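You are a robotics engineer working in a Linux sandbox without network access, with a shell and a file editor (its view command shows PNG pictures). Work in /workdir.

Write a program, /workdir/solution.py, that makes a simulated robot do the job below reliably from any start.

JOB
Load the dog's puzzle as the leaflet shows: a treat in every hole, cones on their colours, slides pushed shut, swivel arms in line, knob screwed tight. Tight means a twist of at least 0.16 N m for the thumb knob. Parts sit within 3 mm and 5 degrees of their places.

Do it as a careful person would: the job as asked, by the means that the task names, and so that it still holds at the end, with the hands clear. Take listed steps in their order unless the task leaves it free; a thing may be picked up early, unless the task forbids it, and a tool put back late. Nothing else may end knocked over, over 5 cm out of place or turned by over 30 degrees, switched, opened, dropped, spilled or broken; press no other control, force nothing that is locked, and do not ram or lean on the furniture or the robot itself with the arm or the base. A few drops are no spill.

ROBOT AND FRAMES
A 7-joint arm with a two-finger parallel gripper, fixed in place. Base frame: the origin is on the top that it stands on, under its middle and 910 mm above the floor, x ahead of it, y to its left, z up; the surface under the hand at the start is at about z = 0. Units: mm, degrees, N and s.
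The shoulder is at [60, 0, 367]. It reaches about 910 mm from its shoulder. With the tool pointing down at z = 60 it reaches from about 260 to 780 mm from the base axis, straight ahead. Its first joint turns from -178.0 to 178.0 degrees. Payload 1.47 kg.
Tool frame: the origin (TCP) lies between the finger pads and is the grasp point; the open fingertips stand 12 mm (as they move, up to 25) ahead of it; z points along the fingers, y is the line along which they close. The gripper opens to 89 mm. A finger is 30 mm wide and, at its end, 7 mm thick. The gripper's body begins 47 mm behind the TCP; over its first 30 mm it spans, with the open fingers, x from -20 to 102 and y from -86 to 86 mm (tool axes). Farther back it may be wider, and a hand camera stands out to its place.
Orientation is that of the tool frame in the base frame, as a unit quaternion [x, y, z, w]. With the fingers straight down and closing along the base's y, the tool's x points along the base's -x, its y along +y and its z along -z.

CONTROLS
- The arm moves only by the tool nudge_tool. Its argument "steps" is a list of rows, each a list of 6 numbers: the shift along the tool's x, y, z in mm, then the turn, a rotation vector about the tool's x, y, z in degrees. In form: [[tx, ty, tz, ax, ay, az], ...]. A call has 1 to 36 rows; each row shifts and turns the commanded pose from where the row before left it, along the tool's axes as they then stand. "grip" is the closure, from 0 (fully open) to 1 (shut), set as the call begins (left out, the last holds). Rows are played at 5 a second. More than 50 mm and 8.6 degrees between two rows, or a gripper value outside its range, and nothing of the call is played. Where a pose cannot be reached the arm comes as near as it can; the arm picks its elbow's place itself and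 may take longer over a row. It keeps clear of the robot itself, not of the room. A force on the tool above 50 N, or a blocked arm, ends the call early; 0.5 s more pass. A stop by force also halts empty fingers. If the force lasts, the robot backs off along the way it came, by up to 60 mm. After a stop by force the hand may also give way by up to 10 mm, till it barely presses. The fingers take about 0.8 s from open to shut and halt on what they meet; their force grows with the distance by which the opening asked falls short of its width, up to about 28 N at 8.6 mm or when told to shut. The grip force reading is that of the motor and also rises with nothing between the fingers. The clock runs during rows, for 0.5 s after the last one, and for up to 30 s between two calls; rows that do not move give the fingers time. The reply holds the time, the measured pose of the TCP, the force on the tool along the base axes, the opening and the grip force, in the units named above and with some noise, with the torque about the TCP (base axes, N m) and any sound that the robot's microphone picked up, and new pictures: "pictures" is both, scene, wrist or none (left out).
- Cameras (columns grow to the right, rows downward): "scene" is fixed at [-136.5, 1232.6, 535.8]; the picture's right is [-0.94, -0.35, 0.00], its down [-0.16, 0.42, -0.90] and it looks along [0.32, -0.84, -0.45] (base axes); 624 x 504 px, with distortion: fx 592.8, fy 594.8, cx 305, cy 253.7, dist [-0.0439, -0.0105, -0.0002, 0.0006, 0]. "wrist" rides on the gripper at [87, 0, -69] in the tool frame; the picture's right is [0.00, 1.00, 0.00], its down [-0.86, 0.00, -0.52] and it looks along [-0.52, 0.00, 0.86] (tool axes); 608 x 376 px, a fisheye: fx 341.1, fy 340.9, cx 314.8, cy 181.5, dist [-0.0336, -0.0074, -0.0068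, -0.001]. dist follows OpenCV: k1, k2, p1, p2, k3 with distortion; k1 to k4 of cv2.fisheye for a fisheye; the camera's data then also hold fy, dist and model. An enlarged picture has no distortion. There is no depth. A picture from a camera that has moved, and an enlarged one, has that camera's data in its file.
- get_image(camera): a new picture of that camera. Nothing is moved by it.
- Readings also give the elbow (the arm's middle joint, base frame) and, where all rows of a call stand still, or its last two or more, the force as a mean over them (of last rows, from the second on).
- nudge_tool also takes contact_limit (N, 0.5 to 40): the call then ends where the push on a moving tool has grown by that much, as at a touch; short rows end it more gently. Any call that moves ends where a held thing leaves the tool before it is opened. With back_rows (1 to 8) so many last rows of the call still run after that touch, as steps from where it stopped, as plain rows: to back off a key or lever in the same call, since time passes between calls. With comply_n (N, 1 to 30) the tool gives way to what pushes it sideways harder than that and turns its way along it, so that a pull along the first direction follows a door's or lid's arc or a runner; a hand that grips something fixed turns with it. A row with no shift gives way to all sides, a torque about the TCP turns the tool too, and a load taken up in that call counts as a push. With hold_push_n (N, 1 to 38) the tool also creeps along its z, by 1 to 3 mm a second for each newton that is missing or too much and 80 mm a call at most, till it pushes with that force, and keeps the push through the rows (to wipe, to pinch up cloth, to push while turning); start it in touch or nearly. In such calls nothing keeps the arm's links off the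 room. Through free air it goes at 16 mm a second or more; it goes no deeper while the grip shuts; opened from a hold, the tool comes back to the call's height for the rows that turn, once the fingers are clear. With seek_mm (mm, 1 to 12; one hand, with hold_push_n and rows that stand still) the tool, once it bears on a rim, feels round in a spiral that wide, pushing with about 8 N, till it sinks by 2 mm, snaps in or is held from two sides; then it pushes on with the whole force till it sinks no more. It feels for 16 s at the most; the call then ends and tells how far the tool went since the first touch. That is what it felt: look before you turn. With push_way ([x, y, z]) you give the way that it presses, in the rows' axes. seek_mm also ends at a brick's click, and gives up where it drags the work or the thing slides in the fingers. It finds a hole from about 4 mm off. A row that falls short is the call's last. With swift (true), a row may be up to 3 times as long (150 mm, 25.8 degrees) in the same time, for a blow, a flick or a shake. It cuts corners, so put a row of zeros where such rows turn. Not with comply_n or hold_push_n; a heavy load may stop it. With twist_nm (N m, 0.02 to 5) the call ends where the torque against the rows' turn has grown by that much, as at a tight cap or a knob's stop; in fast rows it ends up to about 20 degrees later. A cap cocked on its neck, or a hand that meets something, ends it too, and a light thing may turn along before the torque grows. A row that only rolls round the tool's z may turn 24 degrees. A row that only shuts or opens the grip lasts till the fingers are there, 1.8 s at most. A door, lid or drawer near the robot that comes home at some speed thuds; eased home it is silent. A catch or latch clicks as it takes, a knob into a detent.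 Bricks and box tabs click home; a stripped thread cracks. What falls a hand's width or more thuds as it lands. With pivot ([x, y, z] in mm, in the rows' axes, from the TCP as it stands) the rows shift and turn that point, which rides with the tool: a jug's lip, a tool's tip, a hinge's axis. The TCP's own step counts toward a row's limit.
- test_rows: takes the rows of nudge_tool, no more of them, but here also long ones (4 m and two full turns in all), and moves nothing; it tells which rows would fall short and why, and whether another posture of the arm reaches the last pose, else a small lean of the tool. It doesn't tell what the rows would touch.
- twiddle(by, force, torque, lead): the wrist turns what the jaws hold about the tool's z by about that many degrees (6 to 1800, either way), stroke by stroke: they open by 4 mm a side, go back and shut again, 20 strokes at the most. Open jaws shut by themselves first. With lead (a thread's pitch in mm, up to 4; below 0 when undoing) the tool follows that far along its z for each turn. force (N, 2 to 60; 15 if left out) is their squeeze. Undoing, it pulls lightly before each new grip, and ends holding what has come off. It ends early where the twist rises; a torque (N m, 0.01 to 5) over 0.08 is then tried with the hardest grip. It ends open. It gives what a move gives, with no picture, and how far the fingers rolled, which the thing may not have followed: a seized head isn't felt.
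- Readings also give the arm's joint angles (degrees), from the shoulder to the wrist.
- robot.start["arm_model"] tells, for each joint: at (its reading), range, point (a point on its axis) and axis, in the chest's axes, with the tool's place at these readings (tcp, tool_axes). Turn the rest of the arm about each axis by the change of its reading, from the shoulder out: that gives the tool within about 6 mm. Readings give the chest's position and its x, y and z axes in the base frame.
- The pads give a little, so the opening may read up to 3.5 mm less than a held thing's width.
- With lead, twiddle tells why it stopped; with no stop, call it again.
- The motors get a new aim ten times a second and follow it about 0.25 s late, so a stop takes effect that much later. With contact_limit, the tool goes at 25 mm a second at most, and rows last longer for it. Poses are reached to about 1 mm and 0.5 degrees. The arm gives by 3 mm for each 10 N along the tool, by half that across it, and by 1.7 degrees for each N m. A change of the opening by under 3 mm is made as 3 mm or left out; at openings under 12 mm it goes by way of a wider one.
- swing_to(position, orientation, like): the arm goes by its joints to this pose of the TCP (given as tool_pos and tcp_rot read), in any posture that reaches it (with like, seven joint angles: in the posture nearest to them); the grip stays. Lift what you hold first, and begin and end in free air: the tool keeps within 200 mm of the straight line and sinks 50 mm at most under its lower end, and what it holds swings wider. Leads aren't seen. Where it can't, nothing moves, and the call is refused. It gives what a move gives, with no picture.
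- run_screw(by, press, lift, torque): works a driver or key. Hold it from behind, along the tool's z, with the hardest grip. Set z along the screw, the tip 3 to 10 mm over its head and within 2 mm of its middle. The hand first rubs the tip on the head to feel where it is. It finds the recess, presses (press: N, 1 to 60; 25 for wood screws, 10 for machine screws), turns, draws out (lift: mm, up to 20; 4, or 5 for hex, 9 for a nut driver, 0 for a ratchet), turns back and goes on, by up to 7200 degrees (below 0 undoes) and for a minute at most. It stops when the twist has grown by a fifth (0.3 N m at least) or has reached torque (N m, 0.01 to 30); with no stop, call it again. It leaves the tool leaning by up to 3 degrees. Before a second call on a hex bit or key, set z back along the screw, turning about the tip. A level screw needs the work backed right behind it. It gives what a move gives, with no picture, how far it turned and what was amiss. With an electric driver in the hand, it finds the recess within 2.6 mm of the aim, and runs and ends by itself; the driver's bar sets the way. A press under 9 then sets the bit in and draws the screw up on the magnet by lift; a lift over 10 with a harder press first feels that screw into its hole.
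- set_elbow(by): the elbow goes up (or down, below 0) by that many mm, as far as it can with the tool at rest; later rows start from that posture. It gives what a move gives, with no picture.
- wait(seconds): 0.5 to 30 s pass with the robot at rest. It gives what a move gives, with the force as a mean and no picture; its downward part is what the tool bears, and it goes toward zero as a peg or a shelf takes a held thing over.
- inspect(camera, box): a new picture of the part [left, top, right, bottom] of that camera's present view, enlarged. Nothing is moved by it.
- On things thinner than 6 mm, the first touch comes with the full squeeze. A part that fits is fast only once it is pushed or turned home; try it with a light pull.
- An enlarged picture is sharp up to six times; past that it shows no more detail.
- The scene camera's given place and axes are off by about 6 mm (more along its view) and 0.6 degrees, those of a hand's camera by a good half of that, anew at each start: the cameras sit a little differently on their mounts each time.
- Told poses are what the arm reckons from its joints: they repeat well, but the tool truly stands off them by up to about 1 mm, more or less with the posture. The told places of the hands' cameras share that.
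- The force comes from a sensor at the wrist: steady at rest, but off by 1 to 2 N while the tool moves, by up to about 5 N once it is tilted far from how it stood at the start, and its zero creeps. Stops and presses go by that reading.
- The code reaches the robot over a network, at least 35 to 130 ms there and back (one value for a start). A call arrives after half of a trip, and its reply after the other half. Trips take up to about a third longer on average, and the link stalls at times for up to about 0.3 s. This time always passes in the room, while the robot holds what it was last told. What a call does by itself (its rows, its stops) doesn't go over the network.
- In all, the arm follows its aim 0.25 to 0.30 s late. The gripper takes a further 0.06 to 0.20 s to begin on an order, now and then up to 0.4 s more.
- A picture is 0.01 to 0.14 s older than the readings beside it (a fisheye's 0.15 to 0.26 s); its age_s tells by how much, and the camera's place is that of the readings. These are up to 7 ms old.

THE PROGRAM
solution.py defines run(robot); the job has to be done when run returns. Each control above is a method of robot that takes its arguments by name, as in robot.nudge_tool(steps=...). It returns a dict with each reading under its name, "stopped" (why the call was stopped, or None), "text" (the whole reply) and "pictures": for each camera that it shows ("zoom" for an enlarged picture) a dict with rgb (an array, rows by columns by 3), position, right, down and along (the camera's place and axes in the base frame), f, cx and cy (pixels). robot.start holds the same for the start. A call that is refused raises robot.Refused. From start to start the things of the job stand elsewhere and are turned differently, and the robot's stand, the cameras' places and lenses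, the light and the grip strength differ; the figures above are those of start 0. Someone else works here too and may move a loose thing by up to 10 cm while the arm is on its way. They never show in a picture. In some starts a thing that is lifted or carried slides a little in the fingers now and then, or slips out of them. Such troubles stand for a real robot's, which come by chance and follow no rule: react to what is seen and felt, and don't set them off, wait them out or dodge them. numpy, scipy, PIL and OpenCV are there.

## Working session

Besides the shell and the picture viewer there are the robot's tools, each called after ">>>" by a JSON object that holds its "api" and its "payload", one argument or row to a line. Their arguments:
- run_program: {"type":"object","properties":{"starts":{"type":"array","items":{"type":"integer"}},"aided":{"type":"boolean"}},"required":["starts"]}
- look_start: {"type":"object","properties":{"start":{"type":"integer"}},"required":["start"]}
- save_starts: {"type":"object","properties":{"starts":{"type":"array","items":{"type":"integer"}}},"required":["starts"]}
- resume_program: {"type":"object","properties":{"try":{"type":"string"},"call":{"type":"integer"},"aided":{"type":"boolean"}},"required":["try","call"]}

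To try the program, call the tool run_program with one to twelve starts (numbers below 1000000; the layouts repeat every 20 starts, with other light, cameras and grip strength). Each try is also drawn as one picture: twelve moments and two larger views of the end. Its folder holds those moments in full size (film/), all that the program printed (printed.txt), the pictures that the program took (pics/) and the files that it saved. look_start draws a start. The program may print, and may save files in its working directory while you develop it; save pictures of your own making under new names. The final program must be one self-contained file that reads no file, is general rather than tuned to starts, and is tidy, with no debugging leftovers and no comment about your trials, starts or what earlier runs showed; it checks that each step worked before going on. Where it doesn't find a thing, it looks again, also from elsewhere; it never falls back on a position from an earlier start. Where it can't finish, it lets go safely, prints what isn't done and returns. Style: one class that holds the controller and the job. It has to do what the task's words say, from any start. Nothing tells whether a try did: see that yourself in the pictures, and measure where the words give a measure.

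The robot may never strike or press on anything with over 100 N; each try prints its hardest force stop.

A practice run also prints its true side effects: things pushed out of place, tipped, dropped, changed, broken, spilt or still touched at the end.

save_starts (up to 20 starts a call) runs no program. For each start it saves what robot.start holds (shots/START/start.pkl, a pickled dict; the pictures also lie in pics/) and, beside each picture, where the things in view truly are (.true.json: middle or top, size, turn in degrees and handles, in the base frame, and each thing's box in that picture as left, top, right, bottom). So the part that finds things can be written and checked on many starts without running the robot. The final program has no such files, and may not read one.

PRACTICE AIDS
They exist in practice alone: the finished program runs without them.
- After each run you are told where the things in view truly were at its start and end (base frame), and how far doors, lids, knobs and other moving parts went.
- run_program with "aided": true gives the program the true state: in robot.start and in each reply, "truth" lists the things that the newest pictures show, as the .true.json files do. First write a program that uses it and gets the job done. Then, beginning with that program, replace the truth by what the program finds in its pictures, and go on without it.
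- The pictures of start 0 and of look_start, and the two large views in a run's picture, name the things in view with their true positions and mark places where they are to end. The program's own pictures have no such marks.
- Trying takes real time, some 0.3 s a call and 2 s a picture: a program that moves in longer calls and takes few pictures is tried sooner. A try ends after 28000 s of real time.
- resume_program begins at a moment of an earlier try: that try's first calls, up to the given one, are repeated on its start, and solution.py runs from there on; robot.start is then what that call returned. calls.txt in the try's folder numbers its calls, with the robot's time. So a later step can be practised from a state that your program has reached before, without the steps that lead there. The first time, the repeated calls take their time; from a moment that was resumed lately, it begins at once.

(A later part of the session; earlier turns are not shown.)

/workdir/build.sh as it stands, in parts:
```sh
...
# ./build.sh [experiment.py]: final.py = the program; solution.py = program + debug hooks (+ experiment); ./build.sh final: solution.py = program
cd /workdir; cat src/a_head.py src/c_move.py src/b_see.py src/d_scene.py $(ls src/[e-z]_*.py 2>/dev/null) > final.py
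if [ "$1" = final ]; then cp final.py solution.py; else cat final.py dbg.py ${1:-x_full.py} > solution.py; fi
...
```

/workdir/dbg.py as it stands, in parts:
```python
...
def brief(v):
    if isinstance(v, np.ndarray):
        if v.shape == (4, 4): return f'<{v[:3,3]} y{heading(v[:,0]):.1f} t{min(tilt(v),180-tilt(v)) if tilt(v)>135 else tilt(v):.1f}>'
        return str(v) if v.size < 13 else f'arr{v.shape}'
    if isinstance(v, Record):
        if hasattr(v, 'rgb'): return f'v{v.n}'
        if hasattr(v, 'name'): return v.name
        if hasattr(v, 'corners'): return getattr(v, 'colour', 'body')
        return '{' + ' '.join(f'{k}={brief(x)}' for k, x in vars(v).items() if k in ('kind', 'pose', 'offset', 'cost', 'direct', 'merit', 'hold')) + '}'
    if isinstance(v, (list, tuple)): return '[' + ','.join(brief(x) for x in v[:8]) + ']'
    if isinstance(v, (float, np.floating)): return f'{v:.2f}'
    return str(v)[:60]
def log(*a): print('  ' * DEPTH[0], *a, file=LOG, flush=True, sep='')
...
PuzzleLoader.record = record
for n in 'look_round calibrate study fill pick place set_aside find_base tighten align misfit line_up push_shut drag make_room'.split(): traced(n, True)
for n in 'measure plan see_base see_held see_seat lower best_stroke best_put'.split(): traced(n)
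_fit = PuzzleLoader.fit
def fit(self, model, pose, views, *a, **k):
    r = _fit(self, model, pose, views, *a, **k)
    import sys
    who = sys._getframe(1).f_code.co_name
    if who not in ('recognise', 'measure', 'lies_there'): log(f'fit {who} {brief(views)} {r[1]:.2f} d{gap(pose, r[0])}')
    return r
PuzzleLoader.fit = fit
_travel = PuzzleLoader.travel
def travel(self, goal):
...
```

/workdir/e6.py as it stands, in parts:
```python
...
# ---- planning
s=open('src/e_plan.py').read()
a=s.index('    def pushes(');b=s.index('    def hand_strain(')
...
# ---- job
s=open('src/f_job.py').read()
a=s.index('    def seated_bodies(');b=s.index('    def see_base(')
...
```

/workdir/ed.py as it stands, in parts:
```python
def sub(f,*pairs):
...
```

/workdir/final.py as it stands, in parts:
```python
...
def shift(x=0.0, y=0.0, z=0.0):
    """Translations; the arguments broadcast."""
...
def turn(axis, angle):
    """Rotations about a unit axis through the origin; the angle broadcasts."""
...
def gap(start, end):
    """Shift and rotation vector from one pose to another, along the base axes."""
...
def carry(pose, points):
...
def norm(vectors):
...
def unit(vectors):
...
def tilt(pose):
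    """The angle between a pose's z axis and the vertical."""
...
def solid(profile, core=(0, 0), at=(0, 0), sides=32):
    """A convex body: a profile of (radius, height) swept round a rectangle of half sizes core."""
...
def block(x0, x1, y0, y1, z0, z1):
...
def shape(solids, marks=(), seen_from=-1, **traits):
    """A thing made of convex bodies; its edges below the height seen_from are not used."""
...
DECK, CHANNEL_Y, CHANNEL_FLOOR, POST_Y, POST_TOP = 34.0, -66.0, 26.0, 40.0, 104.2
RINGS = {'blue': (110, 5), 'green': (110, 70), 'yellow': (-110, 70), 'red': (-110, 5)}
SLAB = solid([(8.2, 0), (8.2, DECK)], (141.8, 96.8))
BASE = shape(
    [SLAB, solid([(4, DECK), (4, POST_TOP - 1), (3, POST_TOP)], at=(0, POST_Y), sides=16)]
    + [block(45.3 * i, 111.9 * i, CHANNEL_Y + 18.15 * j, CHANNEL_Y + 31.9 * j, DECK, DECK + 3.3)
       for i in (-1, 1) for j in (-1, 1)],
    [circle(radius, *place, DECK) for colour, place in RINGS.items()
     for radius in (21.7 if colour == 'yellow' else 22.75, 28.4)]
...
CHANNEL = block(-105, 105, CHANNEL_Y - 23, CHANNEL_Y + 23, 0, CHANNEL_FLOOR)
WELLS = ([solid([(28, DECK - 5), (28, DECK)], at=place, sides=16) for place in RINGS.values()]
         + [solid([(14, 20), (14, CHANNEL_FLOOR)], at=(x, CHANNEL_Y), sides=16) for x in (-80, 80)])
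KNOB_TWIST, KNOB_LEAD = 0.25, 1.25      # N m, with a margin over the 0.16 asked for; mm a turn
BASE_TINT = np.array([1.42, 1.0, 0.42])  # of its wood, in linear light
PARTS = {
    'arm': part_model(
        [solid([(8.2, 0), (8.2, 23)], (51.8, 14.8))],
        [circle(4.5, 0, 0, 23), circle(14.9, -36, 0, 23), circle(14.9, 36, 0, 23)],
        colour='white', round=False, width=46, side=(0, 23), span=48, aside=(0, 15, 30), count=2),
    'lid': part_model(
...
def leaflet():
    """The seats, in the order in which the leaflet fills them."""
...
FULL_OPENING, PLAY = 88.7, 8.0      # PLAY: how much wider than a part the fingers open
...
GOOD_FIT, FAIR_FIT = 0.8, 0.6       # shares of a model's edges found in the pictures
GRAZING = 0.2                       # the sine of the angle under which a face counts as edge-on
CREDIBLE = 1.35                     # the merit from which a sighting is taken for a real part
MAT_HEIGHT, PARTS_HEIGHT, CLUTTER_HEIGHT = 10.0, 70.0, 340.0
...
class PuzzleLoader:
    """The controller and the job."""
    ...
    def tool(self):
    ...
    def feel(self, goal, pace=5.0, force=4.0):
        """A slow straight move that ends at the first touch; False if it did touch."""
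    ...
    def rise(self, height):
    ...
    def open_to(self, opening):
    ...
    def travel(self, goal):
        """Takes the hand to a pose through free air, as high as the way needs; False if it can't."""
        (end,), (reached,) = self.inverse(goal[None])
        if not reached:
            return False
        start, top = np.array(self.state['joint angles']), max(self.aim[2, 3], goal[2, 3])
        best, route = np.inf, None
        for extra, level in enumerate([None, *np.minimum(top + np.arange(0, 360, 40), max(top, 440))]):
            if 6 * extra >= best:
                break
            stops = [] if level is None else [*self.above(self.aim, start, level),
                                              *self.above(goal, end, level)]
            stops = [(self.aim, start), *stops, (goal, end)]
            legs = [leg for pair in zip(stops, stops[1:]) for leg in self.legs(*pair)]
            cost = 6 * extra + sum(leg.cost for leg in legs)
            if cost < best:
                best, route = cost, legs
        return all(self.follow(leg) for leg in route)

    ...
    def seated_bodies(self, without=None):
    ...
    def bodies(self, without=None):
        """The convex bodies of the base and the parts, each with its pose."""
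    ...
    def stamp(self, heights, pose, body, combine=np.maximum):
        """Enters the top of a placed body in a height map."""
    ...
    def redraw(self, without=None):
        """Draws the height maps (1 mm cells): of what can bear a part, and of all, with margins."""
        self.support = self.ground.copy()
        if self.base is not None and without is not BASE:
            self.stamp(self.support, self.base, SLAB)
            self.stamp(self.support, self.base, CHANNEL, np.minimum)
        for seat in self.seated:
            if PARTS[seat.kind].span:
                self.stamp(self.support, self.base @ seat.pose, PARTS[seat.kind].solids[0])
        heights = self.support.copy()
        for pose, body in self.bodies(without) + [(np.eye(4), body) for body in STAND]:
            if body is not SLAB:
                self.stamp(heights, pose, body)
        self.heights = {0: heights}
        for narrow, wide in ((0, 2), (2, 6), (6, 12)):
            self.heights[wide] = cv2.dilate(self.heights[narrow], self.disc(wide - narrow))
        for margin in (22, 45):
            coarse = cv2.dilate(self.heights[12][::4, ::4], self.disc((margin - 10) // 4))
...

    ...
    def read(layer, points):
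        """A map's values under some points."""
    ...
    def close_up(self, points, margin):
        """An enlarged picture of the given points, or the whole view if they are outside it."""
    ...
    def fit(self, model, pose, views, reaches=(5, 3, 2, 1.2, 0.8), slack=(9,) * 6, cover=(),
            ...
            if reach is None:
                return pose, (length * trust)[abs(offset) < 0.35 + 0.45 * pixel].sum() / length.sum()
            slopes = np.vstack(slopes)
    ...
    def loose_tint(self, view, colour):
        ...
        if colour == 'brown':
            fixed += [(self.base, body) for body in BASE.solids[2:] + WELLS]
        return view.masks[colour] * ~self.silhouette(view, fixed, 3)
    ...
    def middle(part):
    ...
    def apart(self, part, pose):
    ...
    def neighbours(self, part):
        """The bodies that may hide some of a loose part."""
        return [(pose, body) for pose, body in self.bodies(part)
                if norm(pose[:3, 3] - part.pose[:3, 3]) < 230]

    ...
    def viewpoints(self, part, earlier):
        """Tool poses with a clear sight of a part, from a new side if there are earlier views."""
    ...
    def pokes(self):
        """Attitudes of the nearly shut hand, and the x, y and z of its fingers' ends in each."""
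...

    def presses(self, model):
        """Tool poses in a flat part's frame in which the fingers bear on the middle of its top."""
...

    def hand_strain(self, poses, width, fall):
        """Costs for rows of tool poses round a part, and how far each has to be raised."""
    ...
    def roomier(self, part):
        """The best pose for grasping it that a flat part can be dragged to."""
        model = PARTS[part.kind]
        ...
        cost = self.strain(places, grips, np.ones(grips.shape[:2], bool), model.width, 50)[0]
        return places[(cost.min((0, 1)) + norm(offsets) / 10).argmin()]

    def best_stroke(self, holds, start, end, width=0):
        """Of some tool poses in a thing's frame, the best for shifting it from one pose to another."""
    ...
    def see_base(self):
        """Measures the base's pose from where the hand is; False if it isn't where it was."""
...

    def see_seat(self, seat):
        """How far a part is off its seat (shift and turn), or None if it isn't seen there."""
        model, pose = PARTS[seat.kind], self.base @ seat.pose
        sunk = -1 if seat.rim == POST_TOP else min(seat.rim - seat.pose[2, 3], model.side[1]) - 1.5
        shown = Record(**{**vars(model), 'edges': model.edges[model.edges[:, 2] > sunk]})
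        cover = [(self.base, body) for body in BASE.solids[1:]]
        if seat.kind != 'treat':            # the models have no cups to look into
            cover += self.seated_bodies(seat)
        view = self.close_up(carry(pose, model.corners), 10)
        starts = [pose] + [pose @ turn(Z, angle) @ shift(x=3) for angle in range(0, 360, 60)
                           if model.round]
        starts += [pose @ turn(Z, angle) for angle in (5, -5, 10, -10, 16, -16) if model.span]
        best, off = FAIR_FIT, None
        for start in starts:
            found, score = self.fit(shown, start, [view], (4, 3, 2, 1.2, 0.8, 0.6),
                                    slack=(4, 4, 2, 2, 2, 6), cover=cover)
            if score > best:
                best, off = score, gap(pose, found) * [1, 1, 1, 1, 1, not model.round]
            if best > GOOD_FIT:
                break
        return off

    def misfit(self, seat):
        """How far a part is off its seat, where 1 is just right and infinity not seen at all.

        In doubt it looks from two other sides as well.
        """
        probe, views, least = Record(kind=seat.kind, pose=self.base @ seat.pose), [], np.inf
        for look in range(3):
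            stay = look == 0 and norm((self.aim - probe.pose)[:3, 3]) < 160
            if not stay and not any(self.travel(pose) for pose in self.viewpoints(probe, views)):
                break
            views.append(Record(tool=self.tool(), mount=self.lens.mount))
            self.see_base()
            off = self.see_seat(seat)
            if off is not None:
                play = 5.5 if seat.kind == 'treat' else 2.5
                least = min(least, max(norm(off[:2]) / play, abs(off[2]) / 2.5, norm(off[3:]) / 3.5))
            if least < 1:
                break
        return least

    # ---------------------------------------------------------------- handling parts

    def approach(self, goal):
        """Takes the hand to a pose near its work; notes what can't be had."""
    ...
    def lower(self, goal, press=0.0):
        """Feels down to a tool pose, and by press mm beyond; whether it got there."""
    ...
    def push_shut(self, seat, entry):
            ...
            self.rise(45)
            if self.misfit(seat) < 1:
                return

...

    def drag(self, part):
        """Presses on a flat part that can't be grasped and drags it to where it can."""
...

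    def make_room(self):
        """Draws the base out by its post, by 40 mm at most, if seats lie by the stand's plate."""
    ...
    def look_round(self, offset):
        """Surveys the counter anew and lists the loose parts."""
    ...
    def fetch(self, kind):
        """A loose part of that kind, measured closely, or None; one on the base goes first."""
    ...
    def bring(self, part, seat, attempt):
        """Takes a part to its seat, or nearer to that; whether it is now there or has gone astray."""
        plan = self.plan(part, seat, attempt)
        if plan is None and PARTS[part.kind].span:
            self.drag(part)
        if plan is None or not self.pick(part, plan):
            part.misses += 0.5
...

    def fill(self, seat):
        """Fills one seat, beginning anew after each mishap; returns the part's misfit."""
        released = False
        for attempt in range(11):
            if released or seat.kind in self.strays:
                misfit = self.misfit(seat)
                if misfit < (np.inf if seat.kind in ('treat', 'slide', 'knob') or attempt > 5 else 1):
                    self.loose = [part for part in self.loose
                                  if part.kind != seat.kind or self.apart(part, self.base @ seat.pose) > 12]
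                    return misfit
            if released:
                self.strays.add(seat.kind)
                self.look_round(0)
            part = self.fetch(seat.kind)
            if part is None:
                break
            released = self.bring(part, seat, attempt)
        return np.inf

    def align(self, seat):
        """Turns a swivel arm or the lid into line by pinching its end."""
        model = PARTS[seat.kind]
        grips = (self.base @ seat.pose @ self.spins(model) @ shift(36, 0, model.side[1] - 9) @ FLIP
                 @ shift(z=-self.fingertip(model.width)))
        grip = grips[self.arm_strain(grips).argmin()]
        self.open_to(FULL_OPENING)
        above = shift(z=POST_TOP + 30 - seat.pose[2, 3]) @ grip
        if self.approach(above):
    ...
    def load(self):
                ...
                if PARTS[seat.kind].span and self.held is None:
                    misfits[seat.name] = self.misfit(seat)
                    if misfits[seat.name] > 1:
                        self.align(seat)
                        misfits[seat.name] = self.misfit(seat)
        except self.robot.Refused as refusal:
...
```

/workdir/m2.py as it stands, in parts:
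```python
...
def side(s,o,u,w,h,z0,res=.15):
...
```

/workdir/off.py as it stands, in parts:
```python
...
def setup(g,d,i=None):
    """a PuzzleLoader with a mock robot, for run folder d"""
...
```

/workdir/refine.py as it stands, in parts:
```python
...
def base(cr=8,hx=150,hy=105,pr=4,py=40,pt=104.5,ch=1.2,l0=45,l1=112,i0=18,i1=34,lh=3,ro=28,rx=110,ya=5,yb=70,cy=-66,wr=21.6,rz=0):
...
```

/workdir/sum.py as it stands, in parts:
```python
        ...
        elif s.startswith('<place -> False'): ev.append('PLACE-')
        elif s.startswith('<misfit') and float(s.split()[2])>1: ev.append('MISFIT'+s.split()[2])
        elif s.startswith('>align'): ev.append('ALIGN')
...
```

View /workdir/runs/024_start2/film.png

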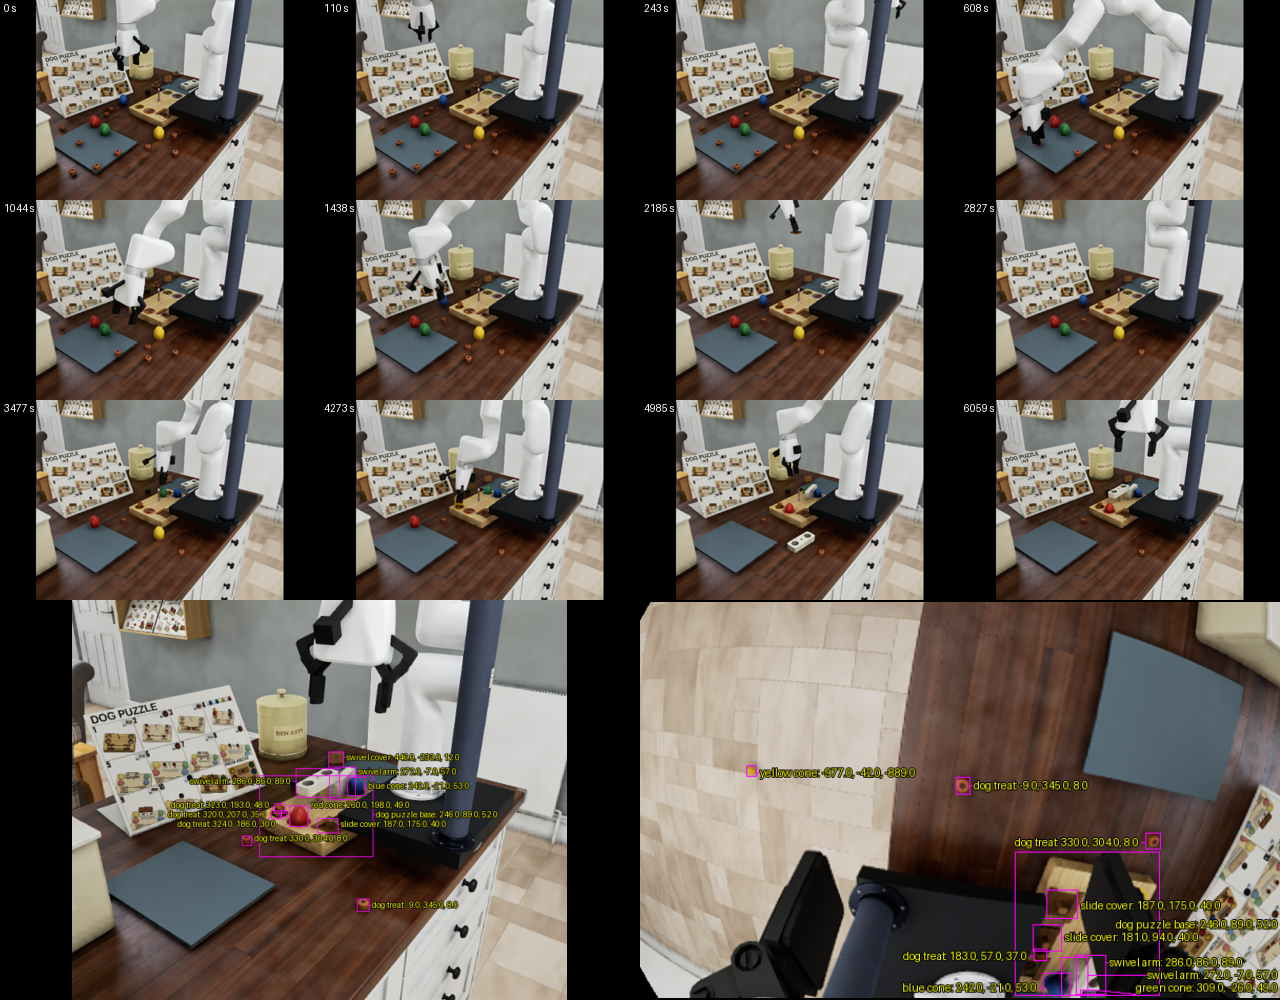

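```bash
cd /workdir && L=runs/024_start2/log.txt; show(){ sed -n "$1p" $L | grep -vE "fit see_seat|see_base|see_held|best_put|^\s+\. #.*N   $|>study|>line_up|<line_up|>pick|>misfit|see_seat" | sed -E 's/kind=//g; s/pose=//g; s/ merit=[0-9.]+//g; s/^ +//; s/\([0-9.]+\)$//' | cut -c1-150 | head -$2; }; grep -n DROPPED $L | cut -c1-70; show 130,215 14; echo ......; show 2460,2662 22; grep -n "fit see_seat" $L | sed -n '1,3000p' | awk -F: '$1>2410 && $1<2425' | cut -c1-100
```

```text
15:    DROPPED treat under the blue cone 1 1 85
38:    DROPPED treat under the green cone -60 -20 60
147:    DROPPED treat under the yellow cone 6 3 50
2471:    DROPPED treat under the right slide -60 0 60
2677:    DROPPED left slide 1 1 85
2767:    DROPPED right slide 30 60 50
3302:    DROPPED blue cone 1 1 85
3351:    DROPPED green cone -50 -10 60
3434:    DROPPED yellow cone 4 3 18
4253:    DROPPED lower swivel arm 2 1 18
<misfit -> inf 
measure {treat <[431.4 312.7  -0.1] y-0.4 t0.0>} [v45,v47] -> 0.91 
<study -> {treat <[431.7 312.8   0.1] y-2.8 t0.0>} 
plan {treat <[431.7 312.8   0.1] y-2.8 t0.0>} treat under the yellow cone 0 -> {cost=17.91 hold=<[ 0.   0.  31.1] y0.0 t0.0> direct=True} 
fit pick [v48] 0.93 d[-0.2 -0.7 -0.   0.   0.   0. ]
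lower <[431.5 312.1  31.2] y42.2 t0.0> -> True 
<pick -> True 
>place treat under the yellow cone @365.7 #166
DROPPED treat under the yellow cone 6 3 50
<place -> None 
<misfit -> inf 
>look_round 0 @383.7 #181
leg curved tight False/17 cost 221 2s -> True <[-90.4 413.5 420. ] y110.0 t12.0>
<look_round -> True 
......
<study -> {treat <[112.2 395.1  -0.1] y-4.1 t0.0>} 
plan {treat <[112.2 395.1  -0.1] y-4.1 t0.0>} treat under the right slide 0 -> {cost=53.06 hold=<[ 4.6  0.  31.8] y0.0 t30.0> direct=True} 
fit pick [v413] 0.97 d[ 1.1 -1.3  0.1 -0.  -0.  -0. ]
lower <[113.6 398.4  31.7] y85.9 t30.0> -> True 
<pick -> True 
>place treat under the right slide @1689.3 #1224
DROPPED treat under the right slide -60 0 60
<place -> None 
<misfit -> inf 
>look_round 0 @1713.2 #1243
leg curved tight False/12 cost 181 2s -> True <[-90.4 413.5 420. ] y110.0 t12.0>
<look_round -> True 
measure {treat <[182.5  60.1  28.1] y0.6 t2.7>} [v432,v434] -> 0.94 
<study -> {treat <[183.7  50.7  37.1] y-74.3 t90.0>} 
plan {treat <[183.7  50.7  37.1] y-74.3 t90.0>} treat under the right slide 1 -> None 
<misfit -> inf 
measure {treat <[183.7  50.7  37.1] y-74.3 t90.0>} [v442,v444] -> 0.96 
<study -> {treat <[184.5  51.3  37.4] y105.8 t89.9>} 
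plan {treat <[184.5  51.3  37.4] y105.8 t89.9>} treat under the right slide 2 -> None 
<misfit -> inf 
measure {treat <[184.5  51.3  37.4] y105.8 t89.9>} [v452,v454] -> 0.97 
<study -> {treat <[184.4  51.1  37.2] y105.8 t89.9>} 
2415:    fit see_seat [v402] 0.00 d[0. 0. 0. 0. 0. 0.]
2416:    fit see_seat [v402] 0.00 d[0. 0. 0. 0. 0. 0.]
2417:    fit see_seat [v402] 0.00 d[0. 0. 0. 0. 0. 0.]
2418:    fit see_seat [v402] 0.00 d[ 2.1  0.2 -0.5 -0.1  0.2  0. ]
2419:    fit see_seat [v402] 0.80 d[-1.4 -1.1  0.4  0.2 -0.1 -0. ]
2420:    fit see_seat [v402] 0.55 d[-0.1  0.2  0.   0.   0.1 -0. ]
2421:    fit see_seat [v402] 0.00 d[0. 0. 0. 0. 0. 0.]
```

```bash
cd /workdir && python show.py 024_start2 50:s2 52:s2 54:s2 402:s4 417:s5 780:s8 && echo ok
```

```text
ok
```

View /workdir/pics/a.png

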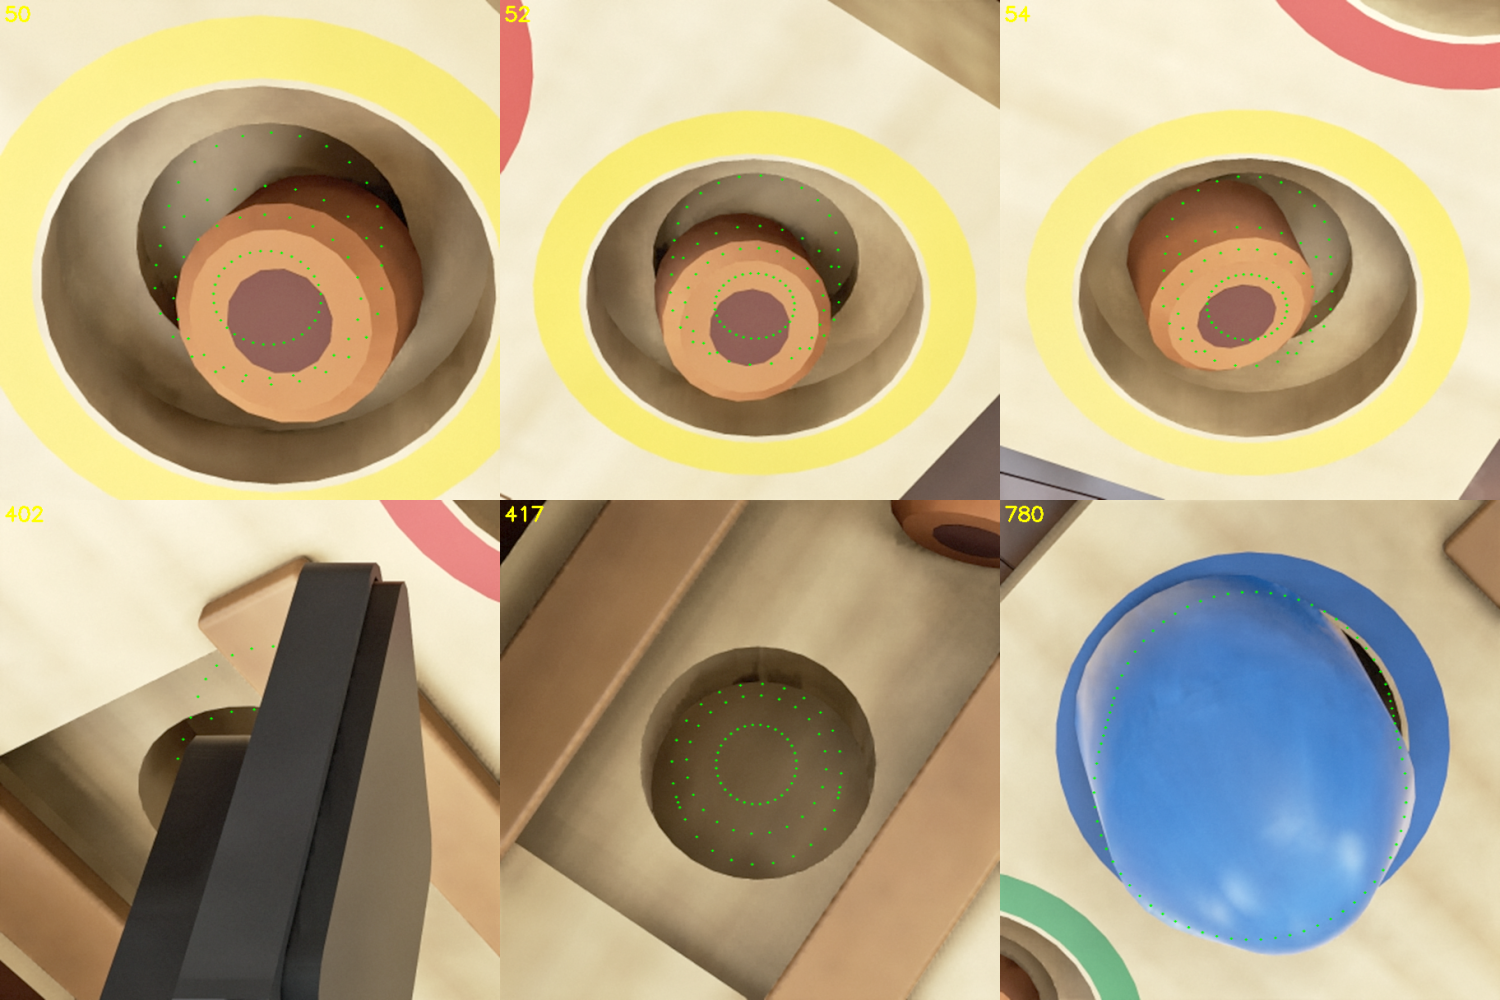

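```bash
cd /workdir && L=runs/024_start2/log.txt; show(){ sed -n "$1p" $L | grep -vE "fit see_seat|see_base|see_held|best_put.*<|^\s+\. #.*N   $|>study|>line_up|<line_up|>pick|>misfit|see_seat|leg |>look|>place|<place|fit pick" | sed -E 's/kind=//g; s/pose=//g; s/ merit=[0-9.]+//g; s/^ +//; s/\([0-9.]+\)$//; s/^plan.*->/plan/' | cut -c1-130 | head -$2; }; show 3434,3700 20; echo .....; show 4253,4700 26
```

```text
DROPPED yellow cone 4 3 18
<misfit -> inf 
<look_round -> True 
measure {yellow <[326.5 187.8  35.1] y2.7 t5.1>} [v836,v838] -> 0.99 
<study -> {yellow <[324.5 193.8  38.6] y-63.0 t25.7>} 
plan {cost=6.75 hold=<[ 4.1  0.  39.5] y0.0 t10.0> direct=True} 
lower <[330.5 181.8  75.8] y117.0 t15.7> -> True 
<pick -> True 
. #2683 nudge_tool g=-1.00 [323.2, 199.5, 79.8] F[0.2, 0.8, 0.2] w42.0 17.7N stopped in row 4: the force on the tool changed by as
best_put {cost=arr(24,)} -> None 
best_put {cost=arr(24,)} -> None 
>set_aside  @3732.3 #2692
. #2701 nudge_tool g=-1.00 [270.1, 506.8, 46.9] F[-0.3, 0.0, -0.7] w42.0 18.2N stopped in row 10: the force on the tool changed by
lower <[270.1 506.6  47.6] y90.3 t18.7> 6 -> True 
<set_aside -> True 
<misfit -> inf 
measure {yellow <[270. 500.  10.] y90.0 t0.0>} [v853,v855] -> 1.00 
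<study -> {yellow <[269.1 500.3  10. ] y91.1 t0.0>} 
plan {cost=2.31 hold=<[ 0.   0.  37.8] y0.0 t0.0> direct=True} 
lower <[269.6 500.4  47.6] y61.1 t0.0> -> True 
.....
DROPPED lower swivel arm 2 1 18
<misfit -> inf 
<look_round -> True 
measure {arm <[ 281.3 -224.9   10. ] y76.5 t0.3>} [v1082,v1084] -> 1.00 
<study -> {arm <[ 281.2 -225.9   10.1] y76.6 t0.0>} 
plan {cost=10.19 hold=<[ 4.1  0.  33. ] y0.0 t10.0> direct=True} 
lower <[ 280.2 -229.6   43.2] y-103.4 t10.0> -> True 
<pick -> True 
. #3558 nudge_tool g=-1.00 [286.3, 91.4, 137.8] F[-0.2, 0.8, -1.8] w46.0 27.9N stopped in row 3: the force on the tool changed by 
lower <[285.9  91.6  67.7] y85.9 t9.9> 1 -> False 
. #3567 nudge_tool g=-1.00 [285.2, 90.8, 113.1] F[-0.2, 1.3, -1.8] w46.0 27.7N stopped in row 9: the force on the tool changed by 
lower <[285.7  90.8  68. ] y85.9 t9.9> 1 -> False 
. #3568 nudge_tool g=-1.00 [286.3, 91.3, 112.1] F[-0.2, 1.1, -1.4] w46.0 27.5N stopped in row 2: the force on the tool changed by 
lower <[285.2  90.8  68. ] y85.9 t9.9> 1 -> False 
. #3569 nudge_tool g=-1.00 [286.4, 91.3, 111.9] F[-0.2, 1.0, -1.5] w46.0 27.7N stopped in row 2: the force on the tool changed by 
lower <[286.3  91.3  68. ] y85.9 t9.9> 1 -> False 
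. #3570 nudge_tool g=-1.00 [286.3, 91.4, 111.7] F[-0.7, 0.9, -0.3] w46.0 27.9N stopped in row 2: the force on the tool changed by 
lower <[286.4  91.3  68. ] y85.9 t9.9> 1 -> False 
. #3581 nudge_tool g=-1.00 [286.1, 90.3, 112.9] F[-0.4, 1.0, -1.7] w46.0 27.3N stopped in row 9: the force on the tool changed by 
lower <[287.1  90.   67.8] y85.9 t6.9> 1 -> False 
. #3582 nudge_tool g=-1.00 [286.1, 90.4, 112.6] F[-0.9, 1.2, -0.2] w46.0 27.8N stopped in row 2: the force on the tool changed by 
lower <[286.1  90.3  67.8] y85.9 t6.9> 1 -> False 
. #3583 nudge_tool g=-1.00 [286.1, 90.5, 112.6] F[-0.7, 0.9, -0.1] w46.0 27.8N stopped in row 2: the force on the tool changed by 
lower <[286.1  90.4  67.8] y85.9 t6.9> 1 -> False 
. #3584 nudge_tool g=-1.00 [286.1, 90.3, 112.2] F[-0.2, 0.9, -1.7] w46.0 27.4N stopped in row 2: the force on the tool changed by 
lower <[286.1  90.5  67.8] y85.9 t6.9> 1 -> False 
```

```bash
cd /workdir && python - <<'E'
import pickle,gzip,glob,numpy as np
P=pickle.load(gzip.open([f for f in sorted(glob.glob('runs/024_start2/p*.pkl')) if int(f[-8:-4])>3500][0]))
print([(p['kind'],p['pose'][:3,3].round().tolist(),round(p['merit'],2)) for p in P['loose'] if p['kind']=='arm'])
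for n in range(1064,1082):
    s=pickle.load(open(f'runs/024_start2/v{n:03d}.pkl','rb'));print(n,np.round(s['state']['tool_pos']).astype(int).tolist(),s['pic']['rgb'].shape[0],end='; ')
E
python show.py 024_start2 1077:s12 1079:s12 1075:s12
```

```text
[('arm', [281.0, -226.0, 10.0], 2.0), ('arm', [265.0, 2.0, 36.0], np.float64(1.07))]
1064 [285, 82, 153] 608; 1065 [285, 82, 153] 608; 1066 [322, 88, 191] 608; 1067 [322, 88, 191] 608; 1068 [291, 124, 190] 608; 1069 [291, 124, 190] 608; 1070 [-90, 414, 420] 376; 1071 [209, 414, 420] 376; 1072 [440, 220, 420] 376; 1073 [494, -75, 420] 376; 1074 [343, -337, 420] 376; 1075 [61, -440, 420] 376; 1076 [-222, -337, 420] 376; 1077 [529, -270, 420] 376; 1078 [593, 94, 420] 376; 1079 [408, 413, 420] 376; 1080 [61, 540, 419] 376; 1081 [288, -186, 166] 376; 
```

```bash
cd /workdir && python show.py 024_start2 1064:b 1066:b 1068:b && echo ok
```

```text
ok
```

View /workdir/pics/a.png

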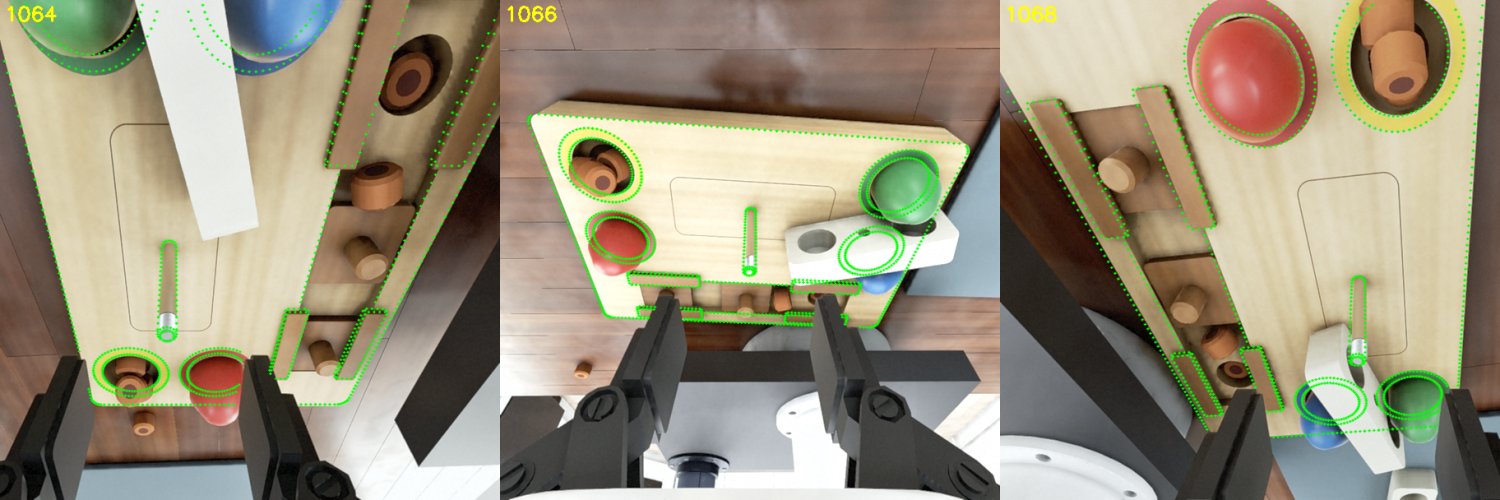

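```bash
cd /workdir && python - <<'E'
import glob,re
for d in sorted(glob.glob('runs/01[3-9]*')):
    try: L=open(d+'/log.txt').read().split('\n');T={int(l.split()[0]):float(l.split()[1]) for l in open(d+'/calls.txt') if l[0].isdigit()}
    except OSError: continue
    g=None;last=0;n=0
    for l in L:
        m=re.search(r'#(\d+) (\w+) g=([-\d.]+) (\[.*?\]) F.* w([\d.]+) ([\d.]+)N',l)
        if '>fill' in l: seat=l.split('@')[0][6:].strip()
        if '>pick' in l: n+=1
        if not m: continue
        k=int(m[1])
        if float(m[3])>0 and float(m[6])>2: g=k
        if re.search('left the|thud',l) and g: print(d[5:],seat[:22].ljust(22),'pick',n,f'{T[k]-T[g]:.0f}s',m[4],'thud' in l);g=None
E
```

```text
013_start18 right treat in the upp pick 18 66s [710.8, 122.1, 276.4] False
013_start7 knob                   pick 24 11s [83.3, 345.4, 334.5] True
015_start11 left slide             pick 11 3s [257.2, 484.7, 96.5] False
015_start11 left slide             pick 12 2s [257.4, 483.6, 96.0] False
015_start17 upper swivel arm       pick 18 5s [255.6, -149.5, 195.5] True
015_start7 green cone             pick 11 10s [441.5, 385.7, 218.1] True
015_start7 lower swivel arm       pick 16 3s [291.5, -97.8, 87.0] False
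015_start7 left treat in the uppe pick 21 9s [550.1, 590.1, 215.3] True
015_start8 treat under the right  pick 12 1s [552.0, 160.4, 48.4] False
019_start11 blue cone              pick 10 3s [104.7, 276.8, 85.4] False
019_start11 red cone               pick 14 20s [303.2, 327.9, 342.8] True
019_start11 lid                    pick 24 10s [374.1, 72.2, 152.8] True
019_start2 treat under the right  pick 6 2s [67.4, 271.3, 76.4] False
019_start2 upper swivel arm       pick 17 2s [279.9, -228.9, 88.0] False
019_start7 green cone             pick 10 17s [449.3, 249.4, 300.9] True
019_start7 lower swivel arm       pick 15 3s [292.1, -96.0, 86.5] False
019_start9 lower swivel arm       pick 17 3s [280.5, -159.9, 85.4] False
019_start9 lower swivel arm       pick 18 36s [305.2, 100.4, 98.5] False
```

```bash
cd /workdir && cat > e7.py <<'E'
from ed import sub
def cut(f,a,b,new):
    f='src/'+f;s=open(f).read();i=s.index(a);j=s.index(b,i) if b else len(s);open(f,'w').write(s[:i]+new+s[j:])
cut('a_head.py','WELLS = (','KNOB_TWIST','''RECESSES = [solid([(21.7, 0), (21.7, 24)], at=place) for place in RINGS.values()]
''')
sub('a','''GRAZING = 0.2 ''','''LEAST_OUTLINE = 50.0                # the length of edges that a picture must show for a full score
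GRAZING = 0.2 ''')
sub('b','''                return pose, (length * trust)[abs(offset) < 0.35 + 0.45 * pixel].sum() / length.sum()''',
'''                found = (length * trust)[abs(offset) < 0.35 + 0.45 * pixel].sum()
                return pose, found / max(length.sum(), LEAST_OUTLINE * len(hits))''')
sub('c','''            self.stamp(self.support, self.base, CHANNEL, np.minimum)
''','''            for hollow in (CHANNEL, *RECESSES):
                self.stamp(self.support, self.base, hollow, np.minimum)
''',
'''        best, route = np.inf, None
''','''        best, route, climb = np.inf, None, 12 if self.held else 6
''','if 6 * extra >= best','if climb * extra >= best','cost = 6 * extra +','cost = climb * extra +')
sub('d','BASE.solids[2:] + WELLS]','BASE.solids[2:]]',
'''        return [(pose, body) for pose, body in self.bodies(part)
                if norm''','''        floor = self.read(self.support, self.middle(part))
        sink = shift(z=floor - DECK if MAT_HEIGHT < floor < DECK else 0)    # the slab has no hollows
        return [(sink @ pose if body is SLAB else pose, body) for pose, body in self.bodies(part)
                if norm''')
cut('e_plan.py','    def presses(','    def hand_strain(','''    def presses(self):
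        """Tool poses in which the fingers come down on the origin."""
        attitudes, x, y, z = self.pokes()
        nose = z < z.min(1, keepdims=True) + 1
        x, y = ((along * nose).sum(1) / nose.sum(1) for along in (x, y))
        return shift(-x, -y, -z.min(1)) @ attitudes

''')
sub('e','''        """The best pose for grasping it that a flat part can be dragged to."""''','''        """The shift that drags a flat part to where it can be grasped best."""''',
'''        return places[(cost.min((0, 1))''','''        return offsets[(cost.min((0, 1))''')
cut('f_job.py','    def see_seat(','    # ---------------------------------------------------------------- handling','''    def see_seat(self, seat):
        """The pose in which a part is seen in or on its seat, or None."""
        model, pose = PARTS[seat.kind], self.base @ seat.pose
        sunk = -1 if seat.rim == POST_TOP else min(seat.rim - seat.pose[2, 3], model.side[1]) - 1.5
        cover = [(pose, block(-70, 70, -70, 70, -30, sunk))]
        cover += [(self.base, body) for body in BASE.solids[1:]]
        if seat.kind != 'treat':            # the models have no cups to look into
            cover += self.seated_bodies(seat)
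        view = self.close_up(carry(pose, model.corners), 10)
        turns = turn(Z, np.arange(0, 360, 60)) if model.round else ()
        level = [pose, *(pose @ spin @ shift(x=3) for spin in turns)]
        level += [pose @ turn(Z, angle) for angle in (5, -5, 10, -10, 16, -16) if model.span]
        leaning = [pose @ shift(*model.middle + 3 * Z) @ spin @ turn(Y, lean) @ shift(*-model.middle)
                   for lean in model.rests[1:3] for spin in turns]
        best, sighted = FAIR_FIT, None
        for starts, sway, doubt in ((level, 2, 0), (leaning, 20, 0.1)):
            for start in starts:
                found, score = self.fit(model, start, [view], (4, 3, 2, 1.2, 0.8, 0.6),
                                        slack=(4, 4, 2, sway, sway, 6), cover=cover)
                if score - doubt > best:
                    best, sighted = score - doubt, found
                if best > GOOD_FIT:
                    return sighted
        return sighted

    def check(self, seat):
        """Looks at a seat, in doubt from three sides. Returns the part seen there, if any, with its
        misfit: how far it is off, where 1 is just right and infinity not seen at all."""
        model, views = PARTS[seat.kind], []
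        part = Record(kind=seat.kind, pose=self.base @ seat.pose, merit=2.0, misses=0, misfit=np.inf)
        play = (5.5, 4, 10) if seat.kind == 'treat' else (2.5, 2.5, 3.5)
        for look in range(3):
            stay = look == 0 and norm((self.aim - part.pose)[:2, 3]) < 70
            if not stay and not any(self.travel(pose) for pose in self.viewpoints(part, views)):
                break
            views.append(Record(tool=self.tool(), mount=self.lens.mount))
            self.see_base()
            pose = self.see_seat(seat)
            if pose is not None:
                off = gap(self.base @ seat.pose, pose)
                swivel = tilt(pose) if model.round else norm(off[3:])
                misfit = max(np.divide((norm(off[:2]), abs(off[2]), swivel), play))
                if misfit < part.misfit:
                    part.pose, part.misfit = pose, misfit
            if part.misfit < 1:
                break
        return part

''')
cut('f_job.py','    def drag(','    def make_room(','''    def nudge(self, part):
        """Strokes a part with the fingertips: tips a leaning one upright, drags a flat one clear."""
        model, start = PARTS[part.kind], self.middle(part)
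        start[2] = carry(part.pose, model.corners)[:, 2].max()
        leaning = tilt(part.pose) > 12
        if not (leaning or model.span):
            return
        self.redraw(part)
        run = -36 * unit(part.pose[:3, 2] * [1, 1, 0]) if leaning else self.roomier(part)
        start -= (0.85 * run + 2.5 * Z) * leaning
        hold = self.best_stroke(self.presses(), shift(*start), shift(*start + run))
        self.redraw()
        self.open_to(PLAY)
        if hold is not None and self.approach(shift(*start + 30 * Z) @ hold):
            if self.lower(shift(*start) @ hold, 0 if leaning else 5):
                self.feel(shift(*run) @ self.aim, 4, 6 if leaning else 12)
                part.pose = shift(*run * (not leaning)) @ part.pose
            self.rise(40)

''')
cut('f_job.py','    def fill(','    def align(','''    def fill(self, seat):
        """Fills one seat, beginning anew after each mishap; returns the part's misfit."""
        released = False
        for attempt in range(11):
            if released or seat.kind in self.strays:
                part = self.check(seat)
                seen = part.misfit < np.inf
                if seen:
                    self.loose = [other for other in self.loose
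                                  if other.kind != part.kind or self.apart(other, part.pose) > 32]
                if part.misfit < 1 or (seen and (attempt > 6 or seat.kind in ('slide', 'knob'))):
                    return part.misfit
                if seen and seat.kind == 'treat' and attempt < 4:
                    self.nudge(part)
                    continue
                self.strays.add(seat.kind)
                if seen:
                    self.loose.append(part)
                elif released:
                    self.look_round(0)
            part = self.fetch(seat.kind)
            if part is None:
                break
            released = self.bring(part, seat, attempt)
        return np.inf

''')
sub('f','''        if plan is None and PARTS[part.kind].span:
            self.drag(part)
''','''        if plan is None:
            self.nudge(part)
''','''            if self.misfit(seat) < 1:
                return''','''            if self.check(seat).misfit < 1:
                return''',
'''                    misfits[seat.name] = self.misfit(seat)
                    if misfits[seat.name] > 1:
                        self.align(seat)
                        misfits[seat.name] = self.misfit(seat)''','''                    misfits[seat.name] = self.check(seat).misfit
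                    if misfits[seat.name] > 1:
                        self.align(seat)
                        misfits[seat.name] = self.check(seat).misfit''')
sub('dbg.py','align misfit line_up push_shut drag','align check line_up push_shut nudge',"'merit', 'hold')","'merit', 'hold', 'misfit')",
"if who not in ('recognise', 'measure', 'lies_there'):","if who == 'see_seat': SEAT.append(round(r[1], 2))\n    elif who not in ('recognise', 'measure', 'lies_there'):",
"_travel = ","""SEAT = []
_see_seat = PuzzleLoader.see_seat
def see_seat(self, seat):
    SEAT.clear(); r = _see_seat(self, seat)
    log(f'fit see_seat [v{len(VIEWS)-1}] {max(SEAT):.2f} n{len(SEAT)} first {SEAT[0]} ', '' if r is None else gap(self.base @ seat.pose, r))
    return r
PuzzleLoader.see_seat = see_seat
_travel = ""","see_held see_seat lower","see_held lower")
sub('sum.py',"""elif s.startswith('<misfit') and float(s.split()[2])>1: ev.append('MISFIT'+s.split()[2])""","""elif s.startswith('<check') and float(re.search('misfit=([\\\\w.]+)',s)[1])>1: ev.append('MISFIT'+re.search('misfit=([\\\\w.]+)',s)[1])
        elif s.startswith('>nudge'): ev.append('NUDGE')
        elif s.startswith('DROPPED'): ev.append('DROP')""")
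E
python e7.py && ./build.sh && cat > t37.py <<'E'
"""replay see_seat on logged views"""
from off import *
import re,sys
from multiprocessing import Pool
exec(open('final.py').read());G=globals()
S={s.name:s for s in leaflet()}
def job(a):
    d,pairs=a;c=setup(G,d);out=[]
    for n,name in pairs:
        v=view(G,c,d,n);c.seated=[S[k] for k in v.s['seated']];c.close_up=lambda *a:v;seat=S[name]
        sc=[];f=PuzzleLoader.fit
        def fit(*a,**k): r=f(c,*a,**k);sc.append(r[1]);return r
        c.fit=fit;p=c.see_seat(seat);m=PARTS[seat.kind]
        if p is None: out.append(f'{n}:{seat.kind}:-{max(sc):.2f}');continue
        off=gap(c.base@seat.pose,p);mis=max(np.divide((norm(off[:2]),abs(off[2]),tilt(p) if m.round else norm(off[3:])),(5.5,4,10) if seat.kind=='treat' else (2.5,2.5,3.5)))
        if mis>.8 or max(sc)<.7 or '024' in d: out.append(f'{n}:{seat.kind}:{max(sc):.2f}/m{mis:.1f}t{tilt(p):.0f}')
    return f'{d[5:]} {len(pairs)} '+' '.join(out)
def pairs(d,lim):
    P=[];name=None
    for l in open(d+'/log.txt'):
        m=re.search(r'>(?:misfit|check) (.*?) @',l)
        if m: name=m[1]
        m=re.search(r'fit see_seat \[v(\d+)',l)
        if m and name and (int(m[1]),name) not in P and lim(int(m[1])): P.append((int(m[1]),name))
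    return d,P
if __name__=='__main__':
    A=[pairs(d,lambda n:True) for d in sorted(glob.glob('runs/019*'))]+[pairs('runs/024_start2',lambda n:n<60 or 370<n<425 or 770<n<835)]
    for s in Pool(2).map(job,A): print(s)
E
python t37.py
```

```text
019_start11 29 88:slide:-0.29 90:slide:-0.36 92:slide:-0.42 294:arm:0.61/m0.1t0 296:arm:-0.56 298:arm:0.65/m0.6t1
019_start2 25 
019_start3 19 99:slide:0.65/m0.4t0 101:slide:0.65/m0.4t0 212:arm:-0.00
019_start7 25 
019_start8 5 
019_start9 14 
024_start2 35 7:treat:0.98/m0.5t0 14:treat:-0.64 16:treat:-0.50 18:treat:-0.55 37:treat:0.97/m0.3t0 39:treat:0.71/m10.5t105 41:treat:-0.56 43:treat:-0.48 50:treat:-0.52 52:treat:-0.58 54:treat:-0.58 375:treat:-0.00 377:treat:-0.60 379:treat:-0.44 386:treat:-0.00 388:treat:-0.43 390:treat:-0.46 400:treat:0.92/m0.2t0 402:treat:-0.42 404:treat:-0.63 406:treat:-0.46 408:treat:-0.36 415:treat:-0.70 417:treat:-0.48 419:treat:-0.54 776:blue:0.91/m5.7t20 778:blue:-0.64 780:blue:0.72/m7.3t25 787:green:-0.49 789:green:-0.46 791:green:-0.54 812:green:0.94/m0.1t0 819:yellow:-0.52 821:yellow:-0.38 823:yellow:-0.49
```

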